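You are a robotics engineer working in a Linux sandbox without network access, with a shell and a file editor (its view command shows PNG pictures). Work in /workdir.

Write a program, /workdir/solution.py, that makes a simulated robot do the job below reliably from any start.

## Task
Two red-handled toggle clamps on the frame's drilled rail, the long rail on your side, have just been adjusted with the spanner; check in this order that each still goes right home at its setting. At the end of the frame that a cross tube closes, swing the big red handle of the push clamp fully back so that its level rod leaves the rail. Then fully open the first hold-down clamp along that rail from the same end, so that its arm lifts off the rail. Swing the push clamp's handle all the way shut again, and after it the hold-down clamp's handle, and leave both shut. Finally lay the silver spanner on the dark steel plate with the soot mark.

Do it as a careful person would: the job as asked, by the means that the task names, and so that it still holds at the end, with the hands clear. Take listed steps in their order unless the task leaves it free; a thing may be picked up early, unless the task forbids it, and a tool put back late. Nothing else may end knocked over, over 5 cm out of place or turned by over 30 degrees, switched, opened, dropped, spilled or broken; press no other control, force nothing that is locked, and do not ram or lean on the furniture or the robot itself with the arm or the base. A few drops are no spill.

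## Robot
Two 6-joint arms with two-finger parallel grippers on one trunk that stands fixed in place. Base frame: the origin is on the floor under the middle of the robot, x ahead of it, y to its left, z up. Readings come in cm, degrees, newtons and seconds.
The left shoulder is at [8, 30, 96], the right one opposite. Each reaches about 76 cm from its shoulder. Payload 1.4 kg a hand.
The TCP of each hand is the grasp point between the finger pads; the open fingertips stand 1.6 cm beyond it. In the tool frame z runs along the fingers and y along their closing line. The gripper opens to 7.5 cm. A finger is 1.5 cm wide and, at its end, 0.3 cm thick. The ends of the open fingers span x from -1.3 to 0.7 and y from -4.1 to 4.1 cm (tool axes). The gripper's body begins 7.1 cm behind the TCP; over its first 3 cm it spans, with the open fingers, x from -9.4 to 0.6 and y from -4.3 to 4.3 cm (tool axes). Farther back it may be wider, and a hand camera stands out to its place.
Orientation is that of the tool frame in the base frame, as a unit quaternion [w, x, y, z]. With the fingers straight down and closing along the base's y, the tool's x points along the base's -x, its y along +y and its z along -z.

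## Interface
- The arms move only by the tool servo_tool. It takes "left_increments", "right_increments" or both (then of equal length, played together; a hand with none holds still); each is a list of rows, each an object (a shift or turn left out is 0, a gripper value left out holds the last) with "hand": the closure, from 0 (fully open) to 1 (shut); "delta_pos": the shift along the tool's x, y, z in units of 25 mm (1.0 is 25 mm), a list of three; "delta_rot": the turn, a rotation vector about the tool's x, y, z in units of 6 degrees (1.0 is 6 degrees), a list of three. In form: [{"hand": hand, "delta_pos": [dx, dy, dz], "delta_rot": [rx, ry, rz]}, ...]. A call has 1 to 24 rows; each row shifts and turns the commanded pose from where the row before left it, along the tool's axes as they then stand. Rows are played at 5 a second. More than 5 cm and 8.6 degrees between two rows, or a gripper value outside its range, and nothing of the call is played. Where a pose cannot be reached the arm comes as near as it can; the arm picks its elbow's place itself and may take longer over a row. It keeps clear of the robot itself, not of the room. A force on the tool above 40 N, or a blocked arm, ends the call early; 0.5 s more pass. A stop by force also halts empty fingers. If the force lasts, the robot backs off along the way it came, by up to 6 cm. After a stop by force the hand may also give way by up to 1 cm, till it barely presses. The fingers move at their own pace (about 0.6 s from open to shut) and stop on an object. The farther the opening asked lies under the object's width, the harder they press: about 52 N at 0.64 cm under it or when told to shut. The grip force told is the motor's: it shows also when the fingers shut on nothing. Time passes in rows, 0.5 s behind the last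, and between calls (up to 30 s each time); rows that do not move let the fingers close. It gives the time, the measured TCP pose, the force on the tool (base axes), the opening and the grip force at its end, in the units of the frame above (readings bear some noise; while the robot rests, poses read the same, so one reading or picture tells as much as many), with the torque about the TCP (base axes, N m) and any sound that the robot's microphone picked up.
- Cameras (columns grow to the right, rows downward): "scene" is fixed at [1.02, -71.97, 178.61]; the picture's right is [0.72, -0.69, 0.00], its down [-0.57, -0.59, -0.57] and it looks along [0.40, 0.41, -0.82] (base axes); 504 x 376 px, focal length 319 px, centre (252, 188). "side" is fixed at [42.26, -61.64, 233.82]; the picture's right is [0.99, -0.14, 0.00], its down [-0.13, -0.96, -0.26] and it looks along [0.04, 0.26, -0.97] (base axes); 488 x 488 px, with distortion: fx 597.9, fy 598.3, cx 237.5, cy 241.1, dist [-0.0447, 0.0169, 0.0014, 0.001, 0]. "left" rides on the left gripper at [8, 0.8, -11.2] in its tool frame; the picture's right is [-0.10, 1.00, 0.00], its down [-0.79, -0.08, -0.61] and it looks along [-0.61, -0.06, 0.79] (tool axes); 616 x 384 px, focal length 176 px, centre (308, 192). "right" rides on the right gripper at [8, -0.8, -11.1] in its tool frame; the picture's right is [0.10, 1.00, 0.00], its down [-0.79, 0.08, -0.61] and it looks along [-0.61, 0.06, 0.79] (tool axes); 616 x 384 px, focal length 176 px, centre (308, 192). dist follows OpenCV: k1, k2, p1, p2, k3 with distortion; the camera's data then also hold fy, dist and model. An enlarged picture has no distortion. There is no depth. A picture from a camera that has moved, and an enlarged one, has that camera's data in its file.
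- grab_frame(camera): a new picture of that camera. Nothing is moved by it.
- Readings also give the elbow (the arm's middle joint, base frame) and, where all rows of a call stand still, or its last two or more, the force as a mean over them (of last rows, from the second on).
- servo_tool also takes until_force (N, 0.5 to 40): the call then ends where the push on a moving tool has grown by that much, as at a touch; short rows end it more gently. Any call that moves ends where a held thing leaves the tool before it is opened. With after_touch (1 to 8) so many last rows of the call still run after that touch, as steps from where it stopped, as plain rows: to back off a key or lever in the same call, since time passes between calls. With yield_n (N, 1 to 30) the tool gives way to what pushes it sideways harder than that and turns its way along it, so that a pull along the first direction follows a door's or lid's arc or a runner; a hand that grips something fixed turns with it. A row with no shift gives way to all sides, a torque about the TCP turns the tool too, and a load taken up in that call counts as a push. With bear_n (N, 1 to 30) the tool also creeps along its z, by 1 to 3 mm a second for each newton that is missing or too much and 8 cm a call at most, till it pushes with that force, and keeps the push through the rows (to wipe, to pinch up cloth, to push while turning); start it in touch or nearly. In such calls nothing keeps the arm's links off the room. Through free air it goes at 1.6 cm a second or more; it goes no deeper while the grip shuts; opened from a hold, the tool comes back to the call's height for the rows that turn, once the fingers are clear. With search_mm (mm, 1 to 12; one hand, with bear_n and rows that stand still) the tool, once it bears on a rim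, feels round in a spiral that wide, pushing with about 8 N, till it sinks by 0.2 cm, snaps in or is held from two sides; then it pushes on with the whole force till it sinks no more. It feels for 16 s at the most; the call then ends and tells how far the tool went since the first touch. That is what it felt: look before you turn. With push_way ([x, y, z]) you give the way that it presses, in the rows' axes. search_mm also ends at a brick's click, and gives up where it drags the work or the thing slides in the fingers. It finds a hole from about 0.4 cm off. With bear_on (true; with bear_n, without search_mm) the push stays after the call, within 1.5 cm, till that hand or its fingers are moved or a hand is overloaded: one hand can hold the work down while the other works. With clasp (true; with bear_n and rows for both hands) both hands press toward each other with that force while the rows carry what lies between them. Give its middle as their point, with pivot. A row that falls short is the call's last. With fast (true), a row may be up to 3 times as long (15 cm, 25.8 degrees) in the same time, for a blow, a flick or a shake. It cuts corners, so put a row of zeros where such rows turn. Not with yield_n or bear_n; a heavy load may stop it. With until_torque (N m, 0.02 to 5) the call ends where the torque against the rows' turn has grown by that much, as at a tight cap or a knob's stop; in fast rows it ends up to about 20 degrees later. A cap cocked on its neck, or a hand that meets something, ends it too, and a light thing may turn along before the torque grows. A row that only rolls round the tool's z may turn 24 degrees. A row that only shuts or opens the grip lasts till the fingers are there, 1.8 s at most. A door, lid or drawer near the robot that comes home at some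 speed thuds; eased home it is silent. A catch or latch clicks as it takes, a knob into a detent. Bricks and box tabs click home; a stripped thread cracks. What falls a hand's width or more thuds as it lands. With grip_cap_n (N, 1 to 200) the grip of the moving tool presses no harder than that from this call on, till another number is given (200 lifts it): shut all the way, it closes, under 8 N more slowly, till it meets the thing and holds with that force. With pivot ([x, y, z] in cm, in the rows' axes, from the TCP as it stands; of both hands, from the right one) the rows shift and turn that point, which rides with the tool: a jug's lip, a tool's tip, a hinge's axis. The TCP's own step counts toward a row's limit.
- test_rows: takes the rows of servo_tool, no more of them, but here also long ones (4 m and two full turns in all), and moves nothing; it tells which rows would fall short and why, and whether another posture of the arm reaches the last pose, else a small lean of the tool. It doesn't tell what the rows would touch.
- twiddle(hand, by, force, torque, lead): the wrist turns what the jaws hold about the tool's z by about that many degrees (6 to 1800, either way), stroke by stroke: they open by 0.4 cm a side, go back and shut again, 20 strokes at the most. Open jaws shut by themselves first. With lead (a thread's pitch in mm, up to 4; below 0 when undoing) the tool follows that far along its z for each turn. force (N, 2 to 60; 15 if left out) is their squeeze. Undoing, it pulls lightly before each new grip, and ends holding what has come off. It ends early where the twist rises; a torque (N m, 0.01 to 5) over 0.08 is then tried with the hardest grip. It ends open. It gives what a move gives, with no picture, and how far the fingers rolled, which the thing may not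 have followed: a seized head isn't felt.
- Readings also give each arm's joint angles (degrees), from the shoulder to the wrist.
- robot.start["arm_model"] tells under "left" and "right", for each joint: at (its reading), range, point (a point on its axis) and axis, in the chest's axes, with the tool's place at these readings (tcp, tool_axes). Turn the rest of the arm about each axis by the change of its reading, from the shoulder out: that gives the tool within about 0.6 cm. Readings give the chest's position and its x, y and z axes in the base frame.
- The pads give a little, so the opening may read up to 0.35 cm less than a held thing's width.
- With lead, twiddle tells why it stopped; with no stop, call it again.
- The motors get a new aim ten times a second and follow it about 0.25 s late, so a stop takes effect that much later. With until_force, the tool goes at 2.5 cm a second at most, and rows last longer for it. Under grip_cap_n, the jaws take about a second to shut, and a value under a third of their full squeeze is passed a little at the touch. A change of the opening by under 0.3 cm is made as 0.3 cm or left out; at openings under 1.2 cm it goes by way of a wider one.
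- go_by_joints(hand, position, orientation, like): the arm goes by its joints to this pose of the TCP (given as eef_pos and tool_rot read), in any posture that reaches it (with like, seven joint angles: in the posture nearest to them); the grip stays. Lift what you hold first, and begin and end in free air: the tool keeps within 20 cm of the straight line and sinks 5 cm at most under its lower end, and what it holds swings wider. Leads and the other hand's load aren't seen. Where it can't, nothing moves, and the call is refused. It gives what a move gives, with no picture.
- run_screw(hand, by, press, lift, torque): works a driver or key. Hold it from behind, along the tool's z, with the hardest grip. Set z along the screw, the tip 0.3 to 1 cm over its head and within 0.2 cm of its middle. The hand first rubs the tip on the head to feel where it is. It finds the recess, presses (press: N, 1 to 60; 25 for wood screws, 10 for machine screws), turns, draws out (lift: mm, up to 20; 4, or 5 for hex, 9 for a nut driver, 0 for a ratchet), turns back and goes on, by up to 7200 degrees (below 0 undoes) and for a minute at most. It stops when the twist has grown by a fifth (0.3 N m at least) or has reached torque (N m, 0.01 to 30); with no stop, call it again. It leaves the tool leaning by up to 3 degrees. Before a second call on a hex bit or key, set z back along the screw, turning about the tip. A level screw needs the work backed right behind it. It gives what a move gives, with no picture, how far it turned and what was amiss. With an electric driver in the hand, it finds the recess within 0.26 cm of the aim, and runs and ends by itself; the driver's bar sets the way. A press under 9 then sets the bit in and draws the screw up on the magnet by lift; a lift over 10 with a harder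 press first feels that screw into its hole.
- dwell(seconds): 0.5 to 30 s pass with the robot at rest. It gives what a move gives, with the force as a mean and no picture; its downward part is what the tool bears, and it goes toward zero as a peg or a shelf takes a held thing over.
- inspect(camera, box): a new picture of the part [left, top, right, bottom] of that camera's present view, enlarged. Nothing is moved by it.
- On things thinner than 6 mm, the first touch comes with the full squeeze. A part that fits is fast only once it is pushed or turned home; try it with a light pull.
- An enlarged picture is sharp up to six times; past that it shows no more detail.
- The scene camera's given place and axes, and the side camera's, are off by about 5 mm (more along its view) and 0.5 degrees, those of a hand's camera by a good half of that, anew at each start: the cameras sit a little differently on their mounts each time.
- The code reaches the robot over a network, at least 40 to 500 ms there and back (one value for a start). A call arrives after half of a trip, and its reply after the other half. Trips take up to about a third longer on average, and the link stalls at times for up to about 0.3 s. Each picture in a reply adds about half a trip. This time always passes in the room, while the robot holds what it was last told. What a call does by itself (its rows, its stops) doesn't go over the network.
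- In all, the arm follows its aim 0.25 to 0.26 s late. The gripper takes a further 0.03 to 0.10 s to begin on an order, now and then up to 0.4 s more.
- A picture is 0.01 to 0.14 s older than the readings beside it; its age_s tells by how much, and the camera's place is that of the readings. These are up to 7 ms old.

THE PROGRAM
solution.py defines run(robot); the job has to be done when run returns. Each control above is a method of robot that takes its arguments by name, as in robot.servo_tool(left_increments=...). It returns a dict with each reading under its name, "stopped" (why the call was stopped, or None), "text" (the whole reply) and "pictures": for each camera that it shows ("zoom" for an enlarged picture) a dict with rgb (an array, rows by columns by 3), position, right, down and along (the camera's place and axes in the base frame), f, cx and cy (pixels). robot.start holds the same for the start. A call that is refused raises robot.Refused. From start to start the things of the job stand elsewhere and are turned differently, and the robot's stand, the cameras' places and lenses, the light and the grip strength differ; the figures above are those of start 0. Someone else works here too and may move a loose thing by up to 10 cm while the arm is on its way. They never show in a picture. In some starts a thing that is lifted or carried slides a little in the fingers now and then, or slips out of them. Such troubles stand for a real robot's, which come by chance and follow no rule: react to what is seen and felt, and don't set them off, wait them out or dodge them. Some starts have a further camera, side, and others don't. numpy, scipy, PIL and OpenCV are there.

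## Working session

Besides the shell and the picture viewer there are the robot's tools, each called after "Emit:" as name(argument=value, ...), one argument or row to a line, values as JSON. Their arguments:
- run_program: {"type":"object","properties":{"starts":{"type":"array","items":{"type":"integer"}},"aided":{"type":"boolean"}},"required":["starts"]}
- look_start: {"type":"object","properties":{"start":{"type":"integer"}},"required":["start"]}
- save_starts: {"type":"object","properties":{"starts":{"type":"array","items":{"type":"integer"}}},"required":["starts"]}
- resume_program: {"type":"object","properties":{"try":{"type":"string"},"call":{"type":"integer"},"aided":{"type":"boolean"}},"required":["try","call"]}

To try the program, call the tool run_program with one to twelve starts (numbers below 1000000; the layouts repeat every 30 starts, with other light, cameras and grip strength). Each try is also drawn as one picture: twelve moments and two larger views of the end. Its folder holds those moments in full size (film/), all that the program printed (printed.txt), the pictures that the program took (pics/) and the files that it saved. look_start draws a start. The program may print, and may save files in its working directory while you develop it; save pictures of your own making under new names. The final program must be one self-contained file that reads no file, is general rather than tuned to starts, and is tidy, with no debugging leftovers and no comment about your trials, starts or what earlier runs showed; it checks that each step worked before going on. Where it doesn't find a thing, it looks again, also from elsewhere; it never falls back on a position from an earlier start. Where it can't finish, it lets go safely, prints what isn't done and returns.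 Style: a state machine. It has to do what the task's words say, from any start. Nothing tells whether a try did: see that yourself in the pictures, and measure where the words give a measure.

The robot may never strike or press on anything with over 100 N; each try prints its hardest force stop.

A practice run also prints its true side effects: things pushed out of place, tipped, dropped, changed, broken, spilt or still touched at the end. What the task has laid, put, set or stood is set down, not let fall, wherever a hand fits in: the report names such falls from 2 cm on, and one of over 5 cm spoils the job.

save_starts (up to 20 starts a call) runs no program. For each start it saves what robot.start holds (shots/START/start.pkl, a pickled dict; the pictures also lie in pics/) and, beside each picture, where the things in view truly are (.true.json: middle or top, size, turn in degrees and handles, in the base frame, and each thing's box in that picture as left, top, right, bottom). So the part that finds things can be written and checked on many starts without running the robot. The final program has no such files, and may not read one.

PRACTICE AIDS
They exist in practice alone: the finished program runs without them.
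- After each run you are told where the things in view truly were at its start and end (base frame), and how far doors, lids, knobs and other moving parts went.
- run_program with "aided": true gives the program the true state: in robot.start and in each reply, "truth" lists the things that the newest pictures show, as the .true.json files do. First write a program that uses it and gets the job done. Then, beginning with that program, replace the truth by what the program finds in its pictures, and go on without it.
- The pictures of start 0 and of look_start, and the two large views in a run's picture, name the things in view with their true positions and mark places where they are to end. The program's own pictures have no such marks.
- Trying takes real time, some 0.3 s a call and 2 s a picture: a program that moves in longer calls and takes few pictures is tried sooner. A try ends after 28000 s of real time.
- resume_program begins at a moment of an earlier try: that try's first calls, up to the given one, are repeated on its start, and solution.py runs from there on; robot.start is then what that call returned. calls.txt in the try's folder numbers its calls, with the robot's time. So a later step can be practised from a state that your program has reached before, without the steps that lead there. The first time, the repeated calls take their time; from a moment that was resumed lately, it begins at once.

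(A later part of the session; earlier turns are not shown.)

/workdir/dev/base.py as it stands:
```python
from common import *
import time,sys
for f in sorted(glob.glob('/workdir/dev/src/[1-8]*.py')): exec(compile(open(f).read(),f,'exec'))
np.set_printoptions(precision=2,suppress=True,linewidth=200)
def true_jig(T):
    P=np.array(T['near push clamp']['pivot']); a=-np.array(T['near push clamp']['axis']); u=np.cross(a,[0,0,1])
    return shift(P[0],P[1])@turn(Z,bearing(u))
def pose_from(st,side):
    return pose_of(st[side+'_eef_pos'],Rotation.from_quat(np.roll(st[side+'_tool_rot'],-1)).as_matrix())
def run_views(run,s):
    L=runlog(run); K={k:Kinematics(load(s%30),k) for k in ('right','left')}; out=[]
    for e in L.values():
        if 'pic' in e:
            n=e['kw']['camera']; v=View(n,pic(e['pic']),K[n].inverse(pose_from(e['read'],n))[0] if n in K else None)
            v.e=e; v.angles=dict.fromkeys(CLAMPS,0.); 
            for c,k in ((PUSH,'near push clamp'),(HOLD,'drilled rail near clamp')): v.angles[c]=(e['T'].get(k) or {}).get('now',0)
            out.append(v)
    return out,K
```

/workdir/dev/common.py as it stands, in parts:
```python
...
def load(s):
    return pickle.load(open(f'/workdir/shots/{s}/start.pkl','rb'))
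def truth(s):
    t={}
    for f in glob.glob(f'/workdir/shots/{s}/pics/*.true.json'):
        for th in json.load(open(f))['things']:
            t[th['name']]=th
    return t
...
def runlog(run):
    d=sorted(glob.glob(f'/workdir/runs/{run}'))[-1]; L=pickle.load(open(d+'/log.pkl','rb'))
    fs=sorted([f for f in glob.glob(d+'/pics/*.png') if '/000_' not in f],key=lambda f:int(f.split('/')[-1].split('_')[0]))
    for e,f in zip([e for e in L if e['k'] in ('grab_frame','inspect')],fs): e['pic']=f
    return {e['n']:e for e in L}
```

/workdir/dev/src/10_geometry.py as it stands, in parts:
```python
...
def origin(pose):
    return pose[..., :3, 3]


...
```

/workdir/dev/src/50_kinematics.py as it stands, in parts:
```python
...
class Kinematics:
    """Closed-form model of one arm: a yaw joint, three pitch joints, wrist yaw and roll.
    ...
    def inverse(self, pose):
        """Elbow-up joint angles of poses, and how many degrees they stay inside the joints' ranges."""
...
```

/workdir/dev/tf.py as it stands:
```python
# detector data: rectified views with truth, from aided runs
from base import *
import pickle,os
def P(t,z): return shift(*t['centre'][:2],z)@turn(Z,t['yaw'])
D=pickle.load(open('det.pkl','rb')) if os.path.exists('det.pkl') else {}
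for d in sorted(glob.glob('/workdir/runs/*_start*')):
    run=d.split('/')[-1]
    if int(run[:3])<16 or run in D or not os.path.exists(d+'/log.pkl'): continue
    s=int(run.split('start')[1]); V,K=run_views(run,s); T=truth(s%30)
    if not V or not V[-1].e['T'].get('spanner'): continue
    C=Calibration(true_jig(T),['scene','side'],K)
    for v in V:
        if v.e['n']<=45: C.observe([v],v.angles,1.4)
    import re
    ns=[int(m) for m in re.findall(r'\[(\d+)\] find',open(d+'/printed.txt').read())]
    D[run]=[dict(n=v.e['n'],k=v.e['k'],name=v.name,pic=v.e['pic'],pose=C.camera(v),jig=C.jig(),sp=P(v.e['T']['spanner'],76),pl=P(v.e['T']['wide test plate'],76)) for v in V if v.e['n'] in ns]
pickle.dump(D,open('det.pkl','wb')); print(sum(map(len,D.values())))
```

Emit:
run_program(
  starts=[5,25,21,7,14,15],
  aided=true,
)

```text
start 5: the program ran to its end; ended at 445 s after 281 calls; force stops 0; side effects: none; picture: runs/018_start5/film.png
truly, at the start (base frame, cm): near push clamp middle [62.4, 9.3, 95.4], turned to -0.0 degrees (shut 0.0, open 115.0); drilled rail near clamp middle [43.0, 29.5, 96.2], turned to -0.0 degrees (shut 0.0, open 62.0); spanner middle [58.3, -22.3, 76.5], turned -119.0 degrees; wide test plate middle [75.0, -8.8, 76.2], turned 138.0 degrees; tape measure middle [39.6, -42.4, 79.3], turned 75.0 degrees; drilled rail near clamp bar middle [49.3, 35.7, 96.2], turned to 0.0 degrees (shut 0.0, open 90.0); anti-spatter spray trigger middle [33.8, -48.1, 94.0], turned to -0.0 degrees (shut 0.0, open 20.0); degreaser spray trigger middle [47.1, -49.8, 94.0], turned to -0.0 degrees (shut 0.0, open 20.0); anti-spatter spray middle [32.5, -50.9, 87.2], turned -115.0 degrees; degreaser spray middle [44.9, -52.0, 87.2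], turned -135.0 degrees; near push clamp plunger middle [64.3, 11.2, 91.2], slid to 0.04 (shut 0.0, open 3.0); far push clamp middle [25.4, 46.3, 95.4], turned to -0.0 degrees (shut 0.0, open 115.0); far push clamp plunger middle [27.3, 48.2, 91.2], slid to 0.04 (shut 0.0, open 3.0); end tube clamp middle [70.1, 33.1, 96.2], turned to -0.0 degrees (shut 0.0, open 62.0); rubber mallet middle [65.8, -41.7, 78.9], turned 45.0 degrees; shop rag middle [53.0, -63.9, 76.3], its own corners [[53.5, -74.7, 76.3], [63.3, -63.6, 76.3], [52.5, -53.6, 76.6], [42.7, -64.6, 76.3]], 100% lying open
truly, at the end (base frame, cm): near push clamp middle [62.4, 9.3, 95.4], turned to -0.0 degrees (shut 0.0, open 115.0); drilled rail near clamp middle [43.0, 29.5, 96.2], turned to -0.0 degrees (shut 0.0, open 62.0); spanner middle [72.8, -9.6, 76.7], turned -161.0 degrees; wide test plate middle [75.3, -8.6, 76.2], turned 138.0 degrees; far push clamp middle [25.4, 46.3, 95.4], turned to -0.0 degrees (shut 0.0, open 115.0); anti-spatter spray trigger middle [33.8, -48.1, 94.0], turned to -0.0 degrees (shut 0.0, open 20.0); far push clamp plunger middle [27.3, 48.2, 91.2], slid to 0.04 (shut 0.0, open 3.0); drilled steel rail middle [18.4, 68.7, 91.0], turned 45.0 degrees; degreaser spray trigger middle [47.1, -49.8, 94.0], turned to -0.0 degrees (shut 0.0, open 20.0); anti-spatter spray middle [32.5, -50.9, 87.2], turned -115.0 degrees; degreaser spray middle [44.9, -52.0, 87.2], turned -135.0 degrees; tape measure middle [39.6, -42.4, 79.3], turned 75.0 degrees; drilled rail near clamp bar middle [49.3, 35.7, 96.2], turned to 0.0 degrees (shut 0.0, open 90.0); part-welded steel frame middle [28.0, 78.2, 91.0], turned 45.0 degrees
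truly, parts that move: near push clamp turns from 0 (shut) to 115 (open) degrees: -0 at the start, -0 to 115 on the way, -0 at the end; drilled rail near clamp turns from 0 (shut) to 62 (open) degrees: -0 at the start, -0 to 62 on the way, -0 at the end; drilled rail near clamp bar turns from 0 (shut) to 90 (open) degrees: 0 at the start, -0.2 to 90 on the way, 0 at the end; anti-spatter spray trigger turns from 0 (shut) to 20 (open) degrees: -0 at the start, -0 to -0 on the way, -0 at the end; degreaser spray trigger turns from 0 (shut) to 20 (open) degrees: -0 at the start, -0 to -0 on the way, -0 at the end; near push clamp plunger slides from 0 (shut) to 30 (open) mm: 0.4 at the start, 0.4 to 30 on the way, 0.4 at the end; far push clamp turns from 0 (shut) to 115 (open) degrees: -0 at the start, -0 to -0 on the way, -0 at the end; far push clamp plunger slides from 0 (shut) to 30 (open) mm: 0.4 at the start, 0.4 to 0.4 on the way, 0.4 at the end

start 25: the program ran to its end; ended at 431 s after 289 calls; force stops 1, the hardest at 40 N; side effects: none; picture: runs/018_start25/film.png
truly, at the start (base frame, cm): near push clamp middle [55.7, -22.6, 95.4], turned to -0.0 degrees (shut 0.0, open 115.0); drilled rail near clamp middle [56.3, 5.4, 96.2], turned to -0.0 degrees (shut 0.0, open 62.0); spanner middle [19.0, -42.7, 76.5], turned 122.0 degrees; wide test plate middle [39.2, -46.1, 76.2], turned 36.0 degrees; tape measure middle [2.5, -45.5, 79.3], turned -6.0 degrees; degreaser spray trigger middle [3.1, -53.5, 94.0], turned to -0.0 degrees (shut 0.0, open 20.0); rubber mallet middle [22.0, -61.0, 78.9], turned 0.0 degrees; far push clamp middle [55.7, 29.8, 95.4], turned to -0.0 degrees (shut 0.0, open 115.0); anti-spatter spray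 trigger middle [-4.9, -45.7, 94.0], turned to -0.0 degrees (shut 0.0, open 20.0); degreaser spray middle [0.0, -53.5, 87.2], turned 180.0 degrees; far push clamp plunger middle [58.4, 29.8, 91.2], slid to 0.04 (shut 0.0, open 3.0); near push clamp plunger middle [58.4, -22.6, 91.2], slid to 0.04 (shut 0.0, open 3.0); anti-spatter spray middle [-8.0, -45.6, 87.2], turned 178.0 degrees; long flat bar middle [49.0, -61.0, 76.3], turned -3.0 degrees; paint marker middle [23.0, -71.0, 76.9], turned 10.0 degrees; drilled rail far clamp middle [56.3, 55.6, 96.2], turned to -0.0 degrees (shut 0.0, open 62.0)
truly, at the end (base frame, cm): near push clamp middle [55.7, -22.6, 95.4], turned to -0.0 degrees (shut 0.0, open 115.0); drilled rail near clamp middle [56.3, 5.4, 96.2], turned to -0.0 degrees (shut 0.0, open 62.0); spanner middle [38.8, -46.3, 76.8], turned -154.0 degrees; wide test plate middle [39.2, -46.1, 76.2], turned 36.0 degrees; drilled rail far clamp middle [56.3, 55.6, 96.2], turned to -0.0 degrees (shut 0.0, open 62.0); far push clamp middle [55.7, 29.8, 95.4], turned to -0.0 degrees (shut 0.0, open 115.0); near push clamp plunger middle [58.4, -22.6, 91.2], slid to 0.04 (shut 0.0, open 3.0); far push clamp plunger middle [58.4, 29.8, 91.2], slid to 0.04 (shut 0.0, open 3.0); drilled rail far clamp bar middle [65.4, 55.6, 96.7], turned to 0.0 degrees (shut 0.0, open 90.0); degreaser spray trigger middle [3.1, -53.5, 94.0], turned to -0.0 degrees (shut 0.0, open 20.0); drilled steel rail middle [66.6, 50.6, 91.0], turned 0.0 degrees
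truly, parts that move: near push clamp turns from 0 (shut) to 115 (open) degrees: -0 at the start, -0 to 115 on the way, -0 at the end; drilled rail near clamp turns from 0 (shut) to 62 (open) degrees: -0 at the start, -0 to 62 on the way, -0 at the end; degreaser spray trigger turns from 0 (shut) to 20 (open) degrees: -0 at the start, -0 to -0 on the way, -0 at the end; far push clamp turns from 0 (shut) to 115 (open) degrees: -0 at the start, -0 to -0 on the way, -0 at the end; anti-spatter spray trigger turns from 0 (shut) to 20 (open) degrees: -0 at the start, -0 to -0 on the way, -0 at the end; far push clamp plunger slides from 0 (shut) to 30 (open) mm: 0.4 at the start, 0.4 to 0.4 on the way, 0.4 at the end; near push clamp plunger slides from 0 (shut) to 30 (open) mm: 0.4 at the start, 0.4 to 30 on the way, 0.4 at the end; drilled rail far clamp turns from 0 (shut) to 62 (open) degrees: -0 at the start, -0 to -0 on the way, -0 at the end

start 21: the program ran to its end; ended at 435 s after 296 calls; force stops 0; side effects: none; picture: runs/018_start21/film.png
truly, at the start (base frame, cm): near push clamp middle [69.5, 9.3, 95.4], turned to -0.0 degrees (shut 0.0, open 115.0); drilled rail near clamp middle [50.1, 29.5, 96.2], turned to -0.0 degrees (shut 0.0, open 62.0); spanner middle [53.9, -34.8, 76.3], turned -14.0 degrees; wide test plate middle [73.3, -19.9, 76.2], turned 127.0 degrees; tape measure middle [46.7, -42.4, 79.3], turned 75.0 degrees; far push clamp middle [32.4, 46.3, 95.4], turned to -0.0 degrees (shut 0.0, open 115.0); far push clamp plunger middle [34.4, 48.2, 91.2], slid to 0.04 (shut 0.0, open 3.0); anti-spatter spray trigger middle [40.9, -48.1, 94.0], turned to -0.0 degrees (shut 0.0, open 20.0); anti-spatter spray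 middle [39.6, -50.9, 87.2], turned -115.0 degrees; degreaser spray trigger middle [54.1, -49.8, 94.0], turned to -0.0 degrees (shut 0.0, open 20.0); degreaser spray middle [52.0, -52.0, 87.2], turned -135.0 degrees; drilled rail near clamp bar middle [56.4, 35.7, 96.2], turned to 0.0 degrees (shut 0.0, open 90.0); plain cross tube middle [48.6, 62.5, 91.0], turned 45.0 degrees; cross tube clamp bar middle [47.2, 64.2, 96.2], turned to 0.0 degrees (shut 0.0, open 90.0); drilled steel rail middle [25.5, 68.7, 91.0], turned 45.0 degrees; drilled rail far clamp middle [14.6, 65.0, 96.2], turned to -0.0 degrees (shut 0.0, open 62.0)
truly, at the end (base frame, cm): near push clamp middle [69.5, 9.3, 95.4], turned to -0.0 degrees (shut 0.0, open 115.0); drilled rail near clamp middle [50.1, 29.5, 96.2], turned to -0.0 degrees (shut 0.0, open 62.0); spanner middle [74.5, -19.8, 76.7], turned -9.0 degrees; wide test plate middle [73.8, -20.1, 76.2], turned 126.0 degrees; far push clamp middle [32.4, 46.3, 95.4], turned to -0.0 degrees (shut 0.0, open 115.0); far push clamp plunger middle [34.4, 48.2, 91.2], slid to 0.04 (shut 0.0, open 3.0); anti-spatter spray trigger middle [40.9, -48.1, 94.0], turned to -0.0 degrees (shut 0.0, open 20.0); drilled rail far clamp middle [14.6, 65.0, 96.2], turned to -0.0 degrees (shut 0.0, open 62.0); cross tube clamp bar middle [47.2, 64.2, 96.2], turned to 0.0 degrees (shut 0.0, open 90.0); drilled rail near clamp bar middle [56.4, 35.7, 96.2], turned to 0.0 degrees (shut 0.0, open 90.0); drilled rail far clamp bar middle [21.0, 71.4, 96.7], turned to 0.0 degrees (shut 0.0, open 90.0); cross tube clamp middle [41.0, 70.4, 96.2], turned to -0.0 degrees (shut 0.0, open 62.0); drilled steel rail middle [25.5, 68.7, 91.0], turned 45.0 degrees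; plain cross tube middle [48.6, 62.5, 91.0], turned 45.0 degrees; degreaser spray trigger middle [54.1, -49.8, 94.0], turned to -0.0 degrees (shut 0.0, open 20.0); anti-spatter spray middle [39.6, -50.9, 87.2], turned -115.0 degrees
truly, parts that move: near push clamp turns from 0 (shut) to 115 (open) degrees: -0 at the start, -0 to 115 on the way, -0 at the end; drilled rail near clamp turns from 0 (shut) to 62 (open) degrees: -0 at the start, -0 to 62 on the way, -0 at the end; far push clamp turns from 0 (shut) to 115 (open) degrees: -0 at the start, -0 to -0 on the way, -0 at the end; far push clamp plunger slides from 0 (shut) to 30 (open) mm: 0.4 at the start, 0.4 to 0.4 on the way, 0.4 at the end; anti-spatter spray trigger turns from 0 (shut) to 20 (open) degrees: -0 at the start, -0 to -0 on the way, -0 at the end; degreaser spray trigger turns from 0 (shut) to 20 (open) degrees: -0 at the start, -0 to -0 on the way, -0 at the end; drilled rail near clamp bar turns from 0 (shut) to 90 (open) degrees: 0 at the start, -0.1 to 90 on the way, 0 at the end; cross tube clamp bar turns from 0 (shut) to 90 (open) degrees: 0 at the start, 0 to 0 on the way, 0 at the end

start 7: the program ran to its end; ended at 430 s after 255 calls; force stops 0; side effects: none; picture: runs/018_start7/film.png
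truly, at the start (base frame, cm): near push clamp middle [55.7, -27.6, 95.4], turned to -0.0 degrees (shut 0.0, open 115.0); drilled rail near clamp middle [56.3, 0.4, 96.2], turned to -0.0 degrees (shut 0.0, open 62.0); spanner middle [31.6, -47.7, 76.3], turned -110.0 degrees; wide test plate middle [59.3, -44.3, 76.2], turned 97.0 degrees; far push clamp middle [55.7, 24.8, 95.4], turned to -0.0 degrees (shut 0.0, open 115.0); near push clamp plunger middle [58.4, -27.6, 91.2], slid to 0.04 (shut 0.0, open 3.0); far push clamp plunger middle [58.4, 24.8, 91.2], slid to 0.04 (shut 0.0, open 3.0); drilled rail far clamp middle [56.3, 50.6, 96.2], turned to -0.0 degrees (shut 0.0, open 62.0); drilled steel rail middle [66.6, 45.5, 91.0], turned 0.0 degrees; drilled rail far clamp bar middle [65.4, 50.6, 96.7], turned to 0.0 degrees (shut 0.0, open 90.0); rubber mallet middle [22.0, -66.0, 78.9], turned 0.0 degrees; long flat bar middle [49.0, -66.0, 76.3], turned -3.0 degrees; plain cross tube middle [78.6, 24.8, 91.0], turned 0.0 degrees; end tube clamp bar middle [78.0, -25.0, 96.2], turned to 0.0 degrees (shut 0.0, open 90.0); drilled rail near clamp bar middle [65.1, 0.4, 96.2], turned to 0.0 degrees (shut 0.0, open 90.0); end tube clamp middle [78.0, -16.2, 96.2], turned to -0.0 degrees (shut 0.0, open 62.0)
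truly, at the end (base frame, cm): near push clamp middle [55.7, -27.6, 95.4], turned to -0.0 degrees (shut 0.0, open 115.0); drilled rail near clamp middle [56.3, 0.4, 96.2], turned to -0.0 degrees (shut 0.0, open 62.0); spanner middle [59.3, -44.5, 76.7], turned -43.0 degrees; wide test plate middle [59.3, -44.3, 76.2], turned 97.0 degrees; drilled rail far clamp middle [56.3, 50.6, 96.2], turned to -0.0 degrees (shut 0.0, open 62.0); near push clamp plunger middle [58.4, -27.6, 91.2], slid to 0.04 (shut 0.0, open 3.0); far push clamp middle [55.7, 24.8, 95.4], turned to -0.0 degrees (shut 0.0, open 115.0); drilled rail far clamp bar middle [65.4, 50.6, 96.7], turned to 0.0 degrees (shut 0.0, open 90.0); far push clamp plunger middle [58.4, 24.8, 91.2], slid to 0.04 (shut 0.0, open 3.0); degreaser spray trigger middle [3.1, -58.5, 94.0], turned to -0.0 degrees (shut 0.0, open 20.0); drilled steel rail middle [66.6, 45.6, 91.0], turned 0.0 degrees; anti-spatter spray trigger middle [-5.1, -48.0, 94.0], turned to -0.0 degrees (shut 0.0, open 20.0)
truly, parts that move: near push clamp turns from 0 (shut) to 115 (open) degrees: -0 at the start, -0 to 115 on the way, -0 at the end; drilled rail near clamp turns from 0 (shut) to 62 (open) degrees: -0 at the start, -0 to 62 on the way, -0 at the end; far push clamp turns from 0 (shut) to 115 (open) degrees: -0 at the start, -0 to -0 on the way, -0 at the end; near push clamp plunger slides from 0 (shut) to 30 (open) mm: 0.4 at the start, 0.4 to 30 on the way, 0.4 at the end; far push clamp plunger slides from 0 (shut) to 30 (open) mm: 0.4 at the start, 0.4 to 0.4 on the way, 0.4 at the end; drilled rail far clamp turns from 0 (shut) to 62 (open) degrees: -0 at the start, -0 to -0 on the way, -0 at the end; drilled rail far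 clamp bar turns from 0 (shut) to 90 (open) degrees: 0 at the start, 0 to 0 on the way, 0 at the end; end tube clamp bar turns from 0 (shut) to 90 (open) degrees: 0 at the start, 0 to 0 on the way, 0 at the end

start 14: the program ran to its end; ended at 404 s after 285 calls; force stops 0; side effects: none; picture: runs/018_start14/film.png
truly, at the start (base frame, cm): near push clamp middle [60.7, -27.6, 95.4], turned to -0.0 degrees (shut 0.0, open 115.0); drilled rail near clamp middle [61.3, 0.4, 96.2], turned to -0.0 degrees (shut 0.0, open 62.0); spanner middle [24.7, -47.7, 76.5], turned 37.0 degrees; wide test plate middle [63.8, -42.9, 76.2], turned 28.0 degrees; far push clamp middle [60.7, 24.8, 95.4], turned to -0.0 degrees (shut 0.0, open 115.0); near push clamp plunger middle [63.4, -27.6, 91.2], slid to 0.04 (shut 0.0, open 3.0); far push clamp plunger middle [63.4, 24.8, 91.2], slid to 0.04 (shut 0.0, open 3.0); drilled rail far clamp middle [61.3, 50.6, 96.2], turned to -0.0 degrees (shut 0.0, open 62.0); drilled steel rail middle [71.6, 45.5, 91.0], turned 0.0 degrees; rubber mallet middle [27.0, -66.0, 78.9], turned 0.0 degrees; tape measure middle [8.0, -48.0, 79.3], turned 30.0 degrees; drilled rail far clamp bar middle [70.4, 50.6, 96.7], turned to 0.0 degrees (shut 0.0, open 90.0); long flat bar middle [54.0, -66.0, 76.3], turned -3.0 degrees; degreaser spray trigger middle [8.1, -58.5, 94.0], turned to -0.0 degrees (shut 0.0, open 20.0); drilled rail near clamp bar middle [70.1, 0.4, 96.2], turned to 0.0 degrees (shut 0.0, open 90.0); anti-spatter spray trigger middle [-0.1, -48.0, 94.0], turned to -0.0 degrees (shut 0.0, open 20.0)
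truly, at the end (base frame, cm): near push clamp middle [60.7, -27.6, 95.4], turned to -0.0 degrees (shut 0.0, open 115.0); drilled rail near clamp middle [61.3, 0.4, 96.2], turned to -0.0 degrees (shut 0.0, open 62.0); spanner middle [63.0, -42.6, 76.7], turned 138.0 degrees; wide test plate middle [63.8, -42.9, 76.2], turned 28.0 degrees; near push clamp plunger middle [63.4, -27.6, 91.2], slid to 0.04 (shut 0.0, open 3.0); drilled rail far clamp middle [61.3, 50.6, 96.2], turned to -0.0 degrees (shut 0.0, open 62.0); far push clamp middle [60.7, 24.8, 95.4], turned to -0.0 degrees (shut 0.0, open 115.0); degreaser spray trigger middle [8.1, -58.5, 94.0], turned to -0.0 degrees (shut 0.0, open 20.0)
truly, parts that move: near push clamp turns from 0 (shut) to 115 (open) degrees: -0 at the start, -0 to 115 on the way, -0 at the end; drilled rail near clamp turns from 0 (shut) to 62 (open) degrees: -0 at the start, -0 to 62 on the way, -0 at the end; far push clamp turns from 0 (shut) to 115 (open) degrees: -0 at the start, -0 to -0 on the way, -0 at the end; near push clamp plunger slides from 0 (shut) to 30 (open) mm: 0.4 at the start, 0.4 to 30 on the way, 0.4 at the end; far push clamp plunger slides from 0 (shut) to 30 (open) mm: 0.4 at the start, 0.4 to 0.4 on the way, 0.4 at the end; drilled rail far clamp turns from 0 (shut) to 62 (open) degrees: -0 at the start, -0 to -0 on the way, -0 at the end; drilled rail far clamp bar turns from 0 (shut) to 90 (open) degrees: 0 at the start, 0 to 0 on the way, 0 at the end; degreaser spray trigger turns from 0 (shut) to 20 (open) degrees: -0 at the start, -0 to -0 on the way, -0 at the end

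start 15: the program ran to its end; ended at 467 s after 303 calls; force stops 0; side effects: none; picture: runs/018_start15/film.png
truly, at the start (base frame, cm): near push clamp middle [60.7, -27.6, 95.4], turned to -0.0 degrees (shut 0.0, open 115.0); drilled rail near clamp middle [61.3, 0.4, 96.2], turned to -0.0 degrees (shut 0.0, open 62.0); spanner middle [26.8, -45.3, 76.5], turned -151.0 degrees; wide test plate middle [62.5, -54.9, 76.2], turned -159.0 degrees; far push clamp middle [60.7, 24.8, 95.4], turned to -0.0 degrees (shut 0.0, open 115.0); near push clamp plunger middle [63.4, -27.6, 91.2], slid to 0.04 (shut 0.0, open 3.0); far push clamp plunger middle [63.4, 24.8, 91.2], slid to 0.04 (shut 0.0, open 3.0); drilled rail far clamp middle [61.3, 50.6, 96.2], turned to -0.0 degrees (shut 0.0, open 62.0); drilled steel rail middle [71.6, 45.5, 91.0], turned 0.0 degrees; rubber mallet middle [27.0, -66.0, 78.9], turned 0.0 degrees; tape measure middle [8.0, -48.0, 79.3], turned 30.0 degrees; drilled rail far clamp bar middle [70.4, 50.6, 96.7], turned to 0.0 degrees (shut 0.0, open 90.0); long flat bar middle [54.0, -66.0, 76.3], turned -3.0 degrees; degreaser spray trigger middle [8.1, -58.5, 94.0], turned to -0.0 degrees (shut 0.0, open 20.0); drilled rail near clamp bar middle [70.1, 0.4, 96.2], turned to 0.0 degrees (shut 0.0, open 90.0); anti-spatter spray trigger middle [-0.1, -48.0, 94.0], turned to -0.0 degrees (shut 0.0, open 20.0)
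truly, at the end (base frame, cm): near push clamp middle [60.7, -27.6, 95.4], turned to -0.0 degrees (shut 0.0, open 115.0); drilled rail near clamp middle [61.3, 0.4, 96.2], turned to -0.0 degrees (shut 0.0, open 62.0); spanner middle [62.0, -55.5, 76.7], turned 162.0 degrees; wide test plate middle [62.5, -54.9, 76.2], turned -159.0 degrees; degreaser spray trigger middle [8.1, -58.5, 94.0], turned to -0.0 degrees (shut 0.0, open 20.0); anti-spatter spray trigger middle [-0.1, -48.0, 94.0], turned to -0.0 degrees (shut 0.0, open 20.0); drilled rail far clamp middle [61.3, 50.6, 96.2], turned to -0.0 degrees (shut 0.0, open 62.0); degreaser spray middle [5.0, -58.5, 87.2], turned -180.0 degrees; tape measure middle [8.0, -48.0, 79.3], turned 30.0 degrees; rubber mallet middle [27.0, -66.0, 78.9], turned 0.0 degrees; far push clamp middle [60.7, 24.8, 95.4], turned to -0.0 degrees (shut 0.0, open 115.0); anti-spatter spray middle [-3.0, -49.0, 87.2], turned -160.0 degrees
truly, parts that move: near push clamp turns from 0 (shut) to 115 (open) degrees: -0 at the start, -0 to 115 on the way, -0 at the end; drilled rail near clamp turns from 0 (shut) to 62 (open) degrees: -0 at the start, -0 to 62 on the way, -0 at the end; far push clamp turns from 0 (shut) to 115 (open) degrees: -0 at the start, -0 to -0 on the way, -0 at the end; near push clamp plunger slides from 0 (shut) to 30 (open) mm: 0.4 at the start, 0.4 to 30 on the way, 0.4 at the end; far push clamp plunger slides from 0 (shut) to 30 (open) mm: 0.4 at the start, 0.4 to 0.4 on the way, 0.4 at the end; drilled rail far clamp turns from 0 (shut) to 62 (open) degrees: -0 at the start, -0 to -0 on the way, -0 at the end; drilled rail far clamp bar turns from 0 (shut) to 90 (open) degrees: 0 at the start, 0 to 0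 on the way, 0 at the end; degreaser spray trigger turns from 0 (shut) to 20 (open) degrees: -0 at the start, -0 to -0 on the way, -0 at the end
```

```bash
cd /workdir/dev; python3 sm.py 018; python3 tf.py
```

```text
5: rP>115 rHb>10 rHbbbb>39 rH>62 rP
   While shutting the push clamp: no free way for the arm
 rP!w0.0>-0 rHb>7 rH>-0 p.56 p.76 P.87*3 s.65 s.70 S.73 T[c0.88 l42 o2.0] S.60 z-0.4 pick>C1.77 carr>S1.77 z-0.4 set_>S P.79*3 S.70 calls 281 time 444.7 cpu 21
7: rP>115 rH>18 rH>62 rP>-0 rH>7 rH>-0 p.39*4 p.74 P.89 s.68 s.78 S.82 T[c0.40 l22 o0.0] S.50 z0.1 pick>C1.68 carr>S1.68 z0.2 set_>S P.79 S.75 calls 255 time 430.4 cpu 21
14: rP>78 rP>115 rH>15 rH>62 rPbb>-0 rH>6 rH>-0 p.37*3 p.60*3 P.79*3 s.64*3 s.61 S.62*3 T[c0.93 l22 o0.0] S.50*4 z0.3 pick>C1.68 carr>S1.68 z0.2 set_>S P.71*3 S.84 calls 285 time 403.6 cpu 20
15: rP>115 rH>16 rH>62 rP>-0 rH>7 rH>-0 p.47*6 p.76 P.83 s.47 s.68 S.72 T[c0.41 l0 o0.0] S.72 z-0.2 pick>C1.7 carr>S1.7 z-0.2 set_>S P.82 S.72 T[c0.35 l30 o0.0] S.09*6 pick>S4.48 P.83 S.78 S.73 T[c0.35 l30 o0.0] S.56 z0. pick>C1.66 carr>S1.66 z0. set_>S P.69 S.79 calls 303 time 467.3 cpu 35
21: rP>115 rHb>12 rHb>62 rPb>-0 rHbb>9 rH>-0 p.76 p.73 P.80 s.69 s.74 S.70 T[c0.49 l12 o3.0] S.43 z-0.7 pick>C1.84 carr>S1.82 z-0.7 set_>S P.75 S.78 T[c1.64 l42 o-5.5] S.60 z-0.4 pick>C1.56 carr>S1.56 z-0.4 set_>S P.74 S.72 calls 296 time 434.9 cpu 29
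25: rP>115 rH>16 rH>62 rP>-0 rH>6 rH>-0 p.91 p.88 P.82 s.59 s.62 S.54 T[c1.24 l0 o0.0] S.55 z-0.2
     [227] stopped in row 1 (right hand): the force on the tool passed its limit at 40 N (the readings are from after the stop); the 
 pick>C2.18 carr>S2.18 z-0.4 set_>S P.81 S.41*18 s.69 s.69 S.68 T[c0.19 l0 o0.0] S.72 z-0.3 pick>C1.68 carr>S1.68 z-0.4 set_>S P.64 S.74 calls 289 time 431.2 cpu 30
169
```

```bash
cd /workdir; grep -v '^\s*$' runs/018_start5/printed.txt | grep -v blocked | cut -c1-200 | head -36; echo; grep -v '^\s*$' runs/018_start14/printed.txt | grep -v 'blocked\|angle' | cut -c1-200 | head -22; echo; grep -A9 'transfer c1.24' runs/018_start25/printed.txt | cut -c1-200; cd dev;  python3 - <<'E'
from base import *
L=runlog('018_start5'); st=load(5); K=Kinematics(st,'right'); J=true_jig(truth(5)); last=None
for n,e in L.items():
    a=e['T']['near push clamp']['now']; r=e['read']
    if 133<n<160: print(n,e['k'][:5],origin(np.linalg.inv(J)@pose_from(r,'right')).round(1),K.inverse(pose_from(r,'right'))[0].round(0),r['left_joint angles'][:2],a)
E
```

```text
[28] t61 cal right [56.08  4.38 44.37] [-0.4  0.4  0.1 -0.  -0.3 -0.2  0.8  0.7  0.8  2.5  1.7 -1.2]
  [30] obs scene 1.0 .0 .0 .0 .0 .0 .0 [56.14  4.26 44.27]
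  [31] obs scene .0 1.0 .0 .0 .0 .0 .0 [56.13  4.3  44.28]
  [32] obs side 1.0 .0 .0 .0 .0 .0 .0 [56.14  4.31 44.29]
  [33] obs side .0 1.0 .0 .0 .0 .0 .0 [56.16  4.29 44.24]
[33] t64 right push clamp 0.0 115 h 0 roll 0 (20, 20)
  [37] obs right .9 .0 .0 .0 .7 .1 .5 [56.03  3.61 44.22]
  [43] hold True 1.14 32.5 true -0.0
  swing 1/1.1 4/1.1 8/1.1 14/1.1 19/1.1 24/1.1 30/1.1 37/1.1 44/1.1 51/1.1 58/1.1 65/1.1 73/1.1 80/1.1 88/1.1 96/1.1 104/1.1 115/1.1 115/1.1 115/1.1 115/1.1
  [68] angle scene 115.5+-0.3 m 0.97 true 115.0
  [69] angle side 115.6+-0.4 m 0.89 true 115.0
[69] t111 right hold-down clamp 0.0 18 h 0 roll -90 None
  [74] obs right .0 .4 .0 .0 .6 .0 .0 [56.02  3.72 44.21]
  [77] hold True 0.99 54.1 true -0.0
  lever_over -0/0.9 3/0.9 10/0.9
  [86] angle scene 9.5+-0.8 m 0.99 true 9.5
  [87] angle side 9.4+-1.4 m 0.99 true 9.5
[87] t146 right hold-down clamp 9.5 62 h 0 roll 0 (10, 10)
  [91] obs right .0 1.0 .8 .0 .6 .6 .0 [56.02  3.56 44.22]
  [95] hold True 1.74 31.9 true 9.5
  swing 10/1.7 10/1.7 12/1.7 14/1.7 22/1.7 25/1.7 28/1.7 33/1.7 38/1.7 38/1.7 38/1.7 39/1.7
  [111] angle scene 38.8+-0.6 m 0.99 true 39.1
  [112] angle side 39.0+-0.7 m 0.99 true 39.1
[112] t184 right hold-down clamp 38.9 62 h 0 roll 0 (10, 10)
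  [116] obs right .0 .9 .7 .0 .7 .6 .0 [56.01  3.48 44.22]
  [120] hold True 1.74 32.5 true 38.7
  swing 40/1.7 41/1.7 41/1.7 42/1.7 47/1.7 55/1.7 62/1.7 62/1.7 62/1.7
  [133] angle scene 61.5+-0.5 m 0.99 true 62.0
  [134] angle side 61.7+-0.5 m 0.90 true 62.0
[134] t212 right push clamp 115.0 0 h 0 roll 0 (20, 20)
  [138] obs right 1.0 .7 .8 .0 .6 .5 .3 [56.07  3.31 44.25]
  [143] hold True 1.14 32.1 true 115.0
  swing 113/1.1 112/1.1 111/1.1 106/1.1 100/1.1 94/1.1 87/1.1 82/1.1 75/1.1 69/1.1 61/1.1 54/1.1 47/1.1 40/1.1 32/1.1 23/1.1 15/1.1 6/1.1 -0/1.1 -0/1.1 -0/1.1 -0/1.1
While shutting the push clamp: no free way for the arm
[168] t258 right push clamp 115.0 0 h 0 roll 0 (20, 20)
  [174] obs right .1 .6 .8 .0 .6 .6 .3 [56.11  3.33 44.27]

[33] t72 cal right [ 52.08 -27.68  -0.55] [ 0.2  0.1  1.2 -0.1  0.1  0.  -1.9  1.1  0.5  5.7 -2.5  0.7]
  [34] obs scene 1.0 .0 .0 .0 .0 .0 .0 [ 52.07 -27.76  -0.64]
  [35] obs scene .0 .9 .0 .0 .0 .0 .0 [ 52.07 -27.69  -0.56]
  [36] obs side .9 .0 .0 .0 .0 .0 .0 [ 52.09 -27.68  -0.55]
  [37] obs side .0 1.0 .0 .0 .0 .0 .0 [ 52.12 -27.69  -0.58]
[37] t72 right push clamp 0.0 115 h 0 roll 0 (30, 30)
  [41] obs right .9 .0 .0 .0 .7 .6 .6 [ 51.72 -27.86  -0.63]
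  [46] hold True 1.16 33.7 true -0.0
  swing 1/1.2 5/1.2 10/1.2 16/1.2 23/1.1 29/1.2 34/1.2 40/1.1 45/1.2 51/1.2 57/1.2 62/1.2 67/1.2 71/1.1 74/1.2 76/1.2 77/1.2 77/1.2
[69] t108 right push clamp 78.1 115 h 0 roll 0 (30, 30)
  [73] obs right 1.0 .8 .8 .0 .8 .7 .3 [ 51.71 -27.85  -0.64]
  [77] hold True 1.12 38.3 true 77.8
  swing 81/1.1 85/1.1 90/1.1 95/1.1 101/1.1 108/1.2 115/1.1 115/1.1 115/1.1 115/1.1 115/1.1
[93] t136 right hold-down clamp 0.0 18 h 0 roll -90 None
  [98] obs right .0 .8 .0 .0 .6 .0 .1 [ 51.5  -27.94  -0.66]
  [105] hold True 1.05 56.6 true -0.0
  lever_over -0/1.0 2/1.0 10/1.0 15/1.0
[116] t170 right hold-down clamp 15.0 62 h 0 roll 0 (30, 30)
  [120] obs right .0 .7 .9 .0 .9 .7 .0 [ 51.32 -27.9   -0.73]
  [126] hold True 1.75 28.1 true 14.9
  swing 16/1.8 16/1.8 18/1.8 32/1.8 35/1.8 47/1.8 52/1.8 62/1.8 62/1.8 62/1.8 62/1.8
[142] t198 right push clamp 115.0 0 h 0 roll 0 (30, 30)

[211] t314 transfer c1.24 lean 0.0 off 0.0 to [ 39.3 -45.4  76.4] -151.0
  [215] find spanner right 0.55 [ 19.1 -42.8] 120 ([19.0, -42.7, 76.5], 122.0, 1)
  [226] touch [ 0.2 -0.4 -0.2] [77.77, 77.61, 77.58, 77.53, 77.5] ([19.0, -42.7, 76.5], 122.0, 1)
  [227] stopped in row 1 (right hand): the force on the tool passed its limit at 40 N (the readings are from after the stop); the commanded pose is now the measured one []
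[227] pick_up>CARRY [ 19.1 -43.   75.9] w 2.18 ([18.9, -42.8, 76.5], 120.0, 1)
[229] carry>SET_DOWN [ 39.3 -45.4  79.2] w 2.18 ([22.9, -41.1, 76.4], 120.0, 1)
  [238] touch [ 0.5 -0.2 -0.4] [78.67, 78.33, 78.18, 78.15, 78.13] ([22.9, -41.1, 76.4], 120.0, 1)
[241] set_down>SURVEY_BENCH [ 39.8 -45.6  81.5] w 4.48 ([22.9, -41.1, 76.4], 120.0, 1)
  [244] find plate right 0.81 [ 38.9 -45.4] 36 ([39.2, -46.0, 76.2], 36.0, 0)
  [247] find spanner right 0.41 [ 35.5 -54.2] -33 ([22.9, -41.1, 76.4], 120.0, 1)
134 inspe [  3.3  28.1 103. ] [ 63.  38.  79. -17.  17.   4.] [-59.9, -35.1] 115.0
135 servo [  3.3  28.1 102.9] [ 63.  38.  79. -18.  17.   4.] [-59.9, -35.1] 115.0
136 servo [-17.2   0.5 101.2] [ 23.  -4. 132. -22. -21.  -6.] [-59.9, -35.1] 115.0
137 grab_ [-17.2   0.5 101.2] [ 23.  -4. 132. -22. -21.  -6.] [-59.9, -35.1] 115.0
138 inspe [-17.2   0.5 101.2] [ 23.  -4. 132. -22. -21.  -6.] [-59.9, -35.1] 115.0
139 servo [-16.5   0.3  99.9] [ 23.  -1. 131. -22. -21.  -6.] [-59.9, -35.1] 115.0
140 servo [-16.3   0.3 100.3] [ 23.  -1. 130. -22. -21.  -6.] [-59.9, -35.1] 115.0
141 servo [-11.9   0.3  98.9] [ 26.  10. 123. -25. -19.  -6.] [-59.9, -35.1] 115.0
142 servo [-11.6   0.3  99. ] [ 26.  10. 123. -26. -18.  -5.] [-59.9, -35.1] 115.0
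143 servo [-11.5   0.5  99. ] [ 26.  10. 123. -26. -19.  -5.] [-59.9, -35.1] 115.0
144 servo [-11.1   0.6  99.4] [ 26.  10. 119. -22. -19.  -5.] [-59.9, -35.1] 113.1
145 servo [-11.    0.6  99.6] [ 26.  10. 118. -20. -18.  -5.] [-59.9, -35.1] 112.1
146 servo [-10.7   0.5 100. ] [ 26.  11. 118. -20. -18.  -5.] [-59.9, -35.1] 110.6
147 servo [-10.1   0.5 100.9] [ 27.  11. 116. -20. -18.  -5.] [-59.9, -35.1] 105.9
148 servo [ -9.2   0.6 101.9] [ 27.  12. 113. -19. -18.  -5.] [-59.9, -35.1] 99.8
149 servo [ -8.1   0.6 102.8] [ 28.  13. 110. -17. -17.  -4.] [-59.9, -35.1] 93.6
150 servo [ -6.9   0.5 103.5] [ 28.  15. 106. -15. -17.  -4.] [-59.9, -35.1] 87.3
151 servo [ -5.7   0.5 104.1] [ 28.  17. 101. -13. -16.  -4.] [-59.9, -35.1] 81.6
152 servo [ -4.3   0.5 104.6] [ 29.  20.  97. -11. -16.  -4.] [-59.9, -35.1] 75.4
153 servo [ -2.7   0.6 104.9] [ 30.  23.  92.  -9. -15.  -4.] [-59.9, -35.1] 68.6
154 servo [ -1.1   0.6 105.1] [ 30.  26.  87.  -7. -15.  -4.] [-59.9, -35.1] 61.3
155 servo [  0.6   0.6 105. ] [ 31.  30.  81.  -6. -15.  -3.] [-59.9, -35.1] 54.2
156 servo [  2.3   0.6 104.8] [ 31.  34.  75.  -3. -14.  -3.] [-59.9, -35.1] 46.8
157 servo [  3.9   0.6 104.2] [ 32.  38.  70.  -2. -14.  -3.] [-59.9, -35.1] 39.5
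158 servo [  5.6   0.6 103.5] [ 32.  43.  64.  -1. -14.  -3.] [-59.9, -35.1] 31.8
159 servo [  7.5   0.6 102.3] [ 32.  48.  57.   0. -13.  -3.] [-59.9, -35.1] 22.7
```

```bash
cd /workdir/dev; wc -l src/*; cat build.sh; cat src/00_about.py src/10_geometry.py src/15_errors.py src/20_cell.py
```

```text
    6 src/00_about.py
   86 src/10_geometry.py
    4 src/15_errors.py
   78 src/20_cell.py
   78 src/30_view.py
  130 src/32_fit.py
   84 src/40_bench.py
   98 src/50_kinematics.py
   56 src/52_room.py
   90 src/54_arm.py
   87 src/60_strokes.py
  111 src/65_transfer.py
  301 src/70_cell.py
  167 src/90_job.py
 1376 total
#!/bin/bash
# build.sh [final|dev|noside] [main file]
cd /workdir/dev
main=${2:-src/90_job.py}
if [ "$1" = final ]; then cat src/[0-8]*.py $main > ../solution.py
else (cat src/[0-8]*.py $main; echo; [ "$1" = noside ] && echo NO_SIDE=True || echo NO_SIDE=False; cat harness.py) > ../solution.py; fi
python3 -c "import sys; sys.path.insert(0,'/workdir'); sys.dont_write_bytecode=True; import solution" && wc -l ../solution.py
"""Checks two toggle clamps of a welding jig, then lays the spanner on the sooty plate.

The jig is found by its red grips, which also serve to calibrate the cameras and the arms. Each handle
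is led along its arc till it stands, and its angle is then measured in a picture. The spanner and the
plate are found by their outlines. Job, at the end, is the state machine that runs it all.
"""
from collections import Counter, defaultdict
from contextlib import suppress
from dataclasses import dataclass, replace
from enum import Enum
from itertools import permutations, product

import cv2
import numpy as np
from scipy.linalg import block_diag
from scipy.spatial.transform import Rotation

# ---------------------------------------------------------------------------------------------
# Geometry. Lengths are in cm and angles in degrees; a pose is a 4 x 4 matrix or an array of them.
# ---------------------------------------------------------------------------------------------

X, Y, Z = 0, 1, 2


def about(axis, deg):
    """Rotation matrices about a coordinate axis."""
    a = np.radians(np.asarray(deg, float))
    i, j = (axis + 1) % 3, (axis + 2) % 3
    m = np.zeros(a.shape + (3, 3))
    m[..., axis, axis] = 1
    m[..., i, i] = m[..., j, j] = np.cos(a)
    m[..., j, i], m[..., i, j] = np.sin(a), -np.sin(a)
    return m


def pose_of(place=(0, 0, 0), axes=np.eye(3)):
    place = np.asarray(place, float)
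    pose = np.zeros(np.broadcast_shapes(place.shape[:-1], axes.shape[:-2]) + (4, 4))
    pose[..., :3, :3], pose[..., :3, 3], pose[..., 3, 3] = axes, place, 1
    return pose


def shift(x=0.0, y=0.0, z=0.0):
    return pose_of(np.stack(np.broadcast_arrays(x, y, z), -1))


def turn(axis, deg):
    return pose_of(axes=about(axis, deg))


def origin(pose):
    return pose[..., :3, 3]


def carry(pose, points):
    """Points given in the frame of a pose, in the frame around it."""
    return points @ np.swapaxes(pose[..., :3, :3], -1, -2) + pose[..., None, :3, 3]


def spin(vector):
    return Rotation.from_rotvec(vector, degrees=True).as_matrix()


def spin_vector(axes):
    return Rotation.from_matrix(axes).as_rotvec(degrees=True)


def gap(pose, base):
    """Shift and rotation vector, in the outer axes, that lead from base to pose."""
    return np.r_[origin(pose) - origin(base), spin_vector(pose[:3, :3] @ base[:3, :3].T)]


def nudged(pose, step):
    return pose_of(origin(pose) + step[:3], spin(step[3:]) @ pose[..., :3, :3])


def motion(step):
    return pose_of(step[:3], spin(step[3:6]))


def bearing(vector):
    return np.degrees(np.arctan2(vector[..., 1], vector[..., 0]))


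def wrap(deg):
    return (np.asarray(deg) + 180) % 360 - 180


def norm(vectors):
    return np.linalg.norm(vectors, axis=-1)


class Setback(Exception):
    """A step did not work out and may be tried again."""


# ---------------------------------------------------------------------------------------------
# The welding jig, in its own frame: the origin is on the floor under the push clamp's hinge,
# x points at the drilled rail and y along it, away from the closed end.
# ---------------------------------------------------------------------------------------------

@dataclass(frozen=True, eq=False)
class Clamp:
    """A toggle clamp's handle. Its red grip runs along x of root; sections are (distance, width, height)."""
    name: str
    hinge: tuple
    root: np.ndarray
    sections: tuple
    sense: int
    travel: float
    stiff: float
    pinch_at: float
    facing: float = 0.0

    def grip(self, angle):
        """Pose of the grip's root when the handle is opened by that angle."""
        return pose_of(self.hinge, about(Z, self.facing) @ about(Y, self.sense * np.asarray(angle))) @ self.root

    def vertices(self, angle):
        octagon = [(a * y, b * z) for y, z in ((0.5, 0.36), (0.38, 0.5)) for a, b in product((-1, 1), repeat=2)]
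        return carry(self.grip(angle), np.array([(x, y * w, z * h) for x, w, h in self.sections for y, z in octagon]))

    def balls(self, angle):
        line = np.linspace(self.hinge, origin(self.grip(angle) @ shift(self.sections[-1][0] - 1.2)), 8)
        return np.c_[line, np.full(len(line), 1.2)]


PUSH = Clamp('push clamp', (0, 0, 90.2), shift(6.33, 0, 4.42) @ turn(Y, -33.5),
             ((0, 1.2, 1.82), (3.6, 1.2, 2.22), (7.15, 1.15, 2.02), (7.6, 1.1, 1.36), (7.75, 0.7, 0.85)),
             sense=-1, travel=115, stiff=0, pinch_at=5.2)
HOLD = Clamp('hold-down clamp', (10.9, 28.0, 95.6), shift(-2.22, 0, 0.61) @ turn(Y, 180),
             ((0, 1.4, 0.72), (1.6, 1.77, 0.85), (3.5, 1.63, 0.8), (3.82, 1.4, 0.78), (4.1, 0.74, 0.6)),
             sense=1, travel=62, stiff=7, pinch_at=2.8)
CLAMPS = (PUSH, HOLD,
          replace(PUSH, name='far push clamp', hinge=(0, 52.4, 90.2)),
          replace(HOLD, name='far hold-down clamp', hinge=(10.9, 78.2, 95.6)),
          replace(HOLD, name='end tube clamp', hinge=(29.8, 8.6, 95.6), facing=-90),
          replace(HOLD, name='cross tube clamp', hinge=(30.4, 60.7, 95.6), facing=-90),
          replace(HOLD, name='plain rail clamp', hinge=(50.6, 27.9, 95.6), facing=180))

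BENCH = 76.0
BENCH_EDGE = -12.5
SIDE_BENCH, SIDE_BENCH_REACH = (-13, -24), (37, 15)
RED = 0.17

# Room that the arms keep out of, as lower and upper corners.
JIG_BOXES = np.array([
    [(16.9, -11, 0), (60, 150, 95)],            # rails, tubes and end stops
    [(26, -2, 0), (60, 150, 99.5)],             # clamps beyond the drilled rail
    *[[(-0.7, y - 2.3, 0), (17, y + 2.3, 92.5)] for y in (0, 52.4)],      # push clamps' bodies
    *[[(9.7, y - 2.2, 0), (20.3, y + 2.2, 94)] for y in (28, 78.2)],      # hold-down clamps' bases
    *[[(13, y - 1, 0), (20.3, y + 1, 103.5)] for y in (28, 78.2)],        # their arms, raised or not
    [(-70, -90, 0), (-9, -32.5, 82)],           # tools at the back of the side bench
    [(-50, -25, 0), (-41, -16, 83)],            # tape measure
    [(-70, -36, 0), (-43, -26, 97.5)],          # spray bottles
    [(-70, -26, 0), (-51, -15, 97.5)],
])
UNKNOWN_BOXES = np.array([[(40, -200, 0), (300, 200, 103.5)]])
ROBOT_BOXES = np.array([
    [(-8, -44, 77.5), (15.3, 44, 85.5)],        # chest
    [(-5, -4, 0), (3, 4, 200)],                 # mast
    *[[(1, y - 5, 80), (12, y + 5, 100)] for y in (-30, 30)],             # shoulders
])


def box_distance(points, boxes):
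    beyond = np.maximum(boxes[:, 0] - points[..., None, :], points[..., None, :] - boxes[:, 1])
    return (norm(np.maximum(beyond, 0)) + np.minimum(beyond.max(-1), 0)).min(-1)


def ball_distance(points, balls):
    return (norm(points[..., None, :] - balls[..., None, :, :3]) - balls[..., None, :, 3]).min(-1)
```

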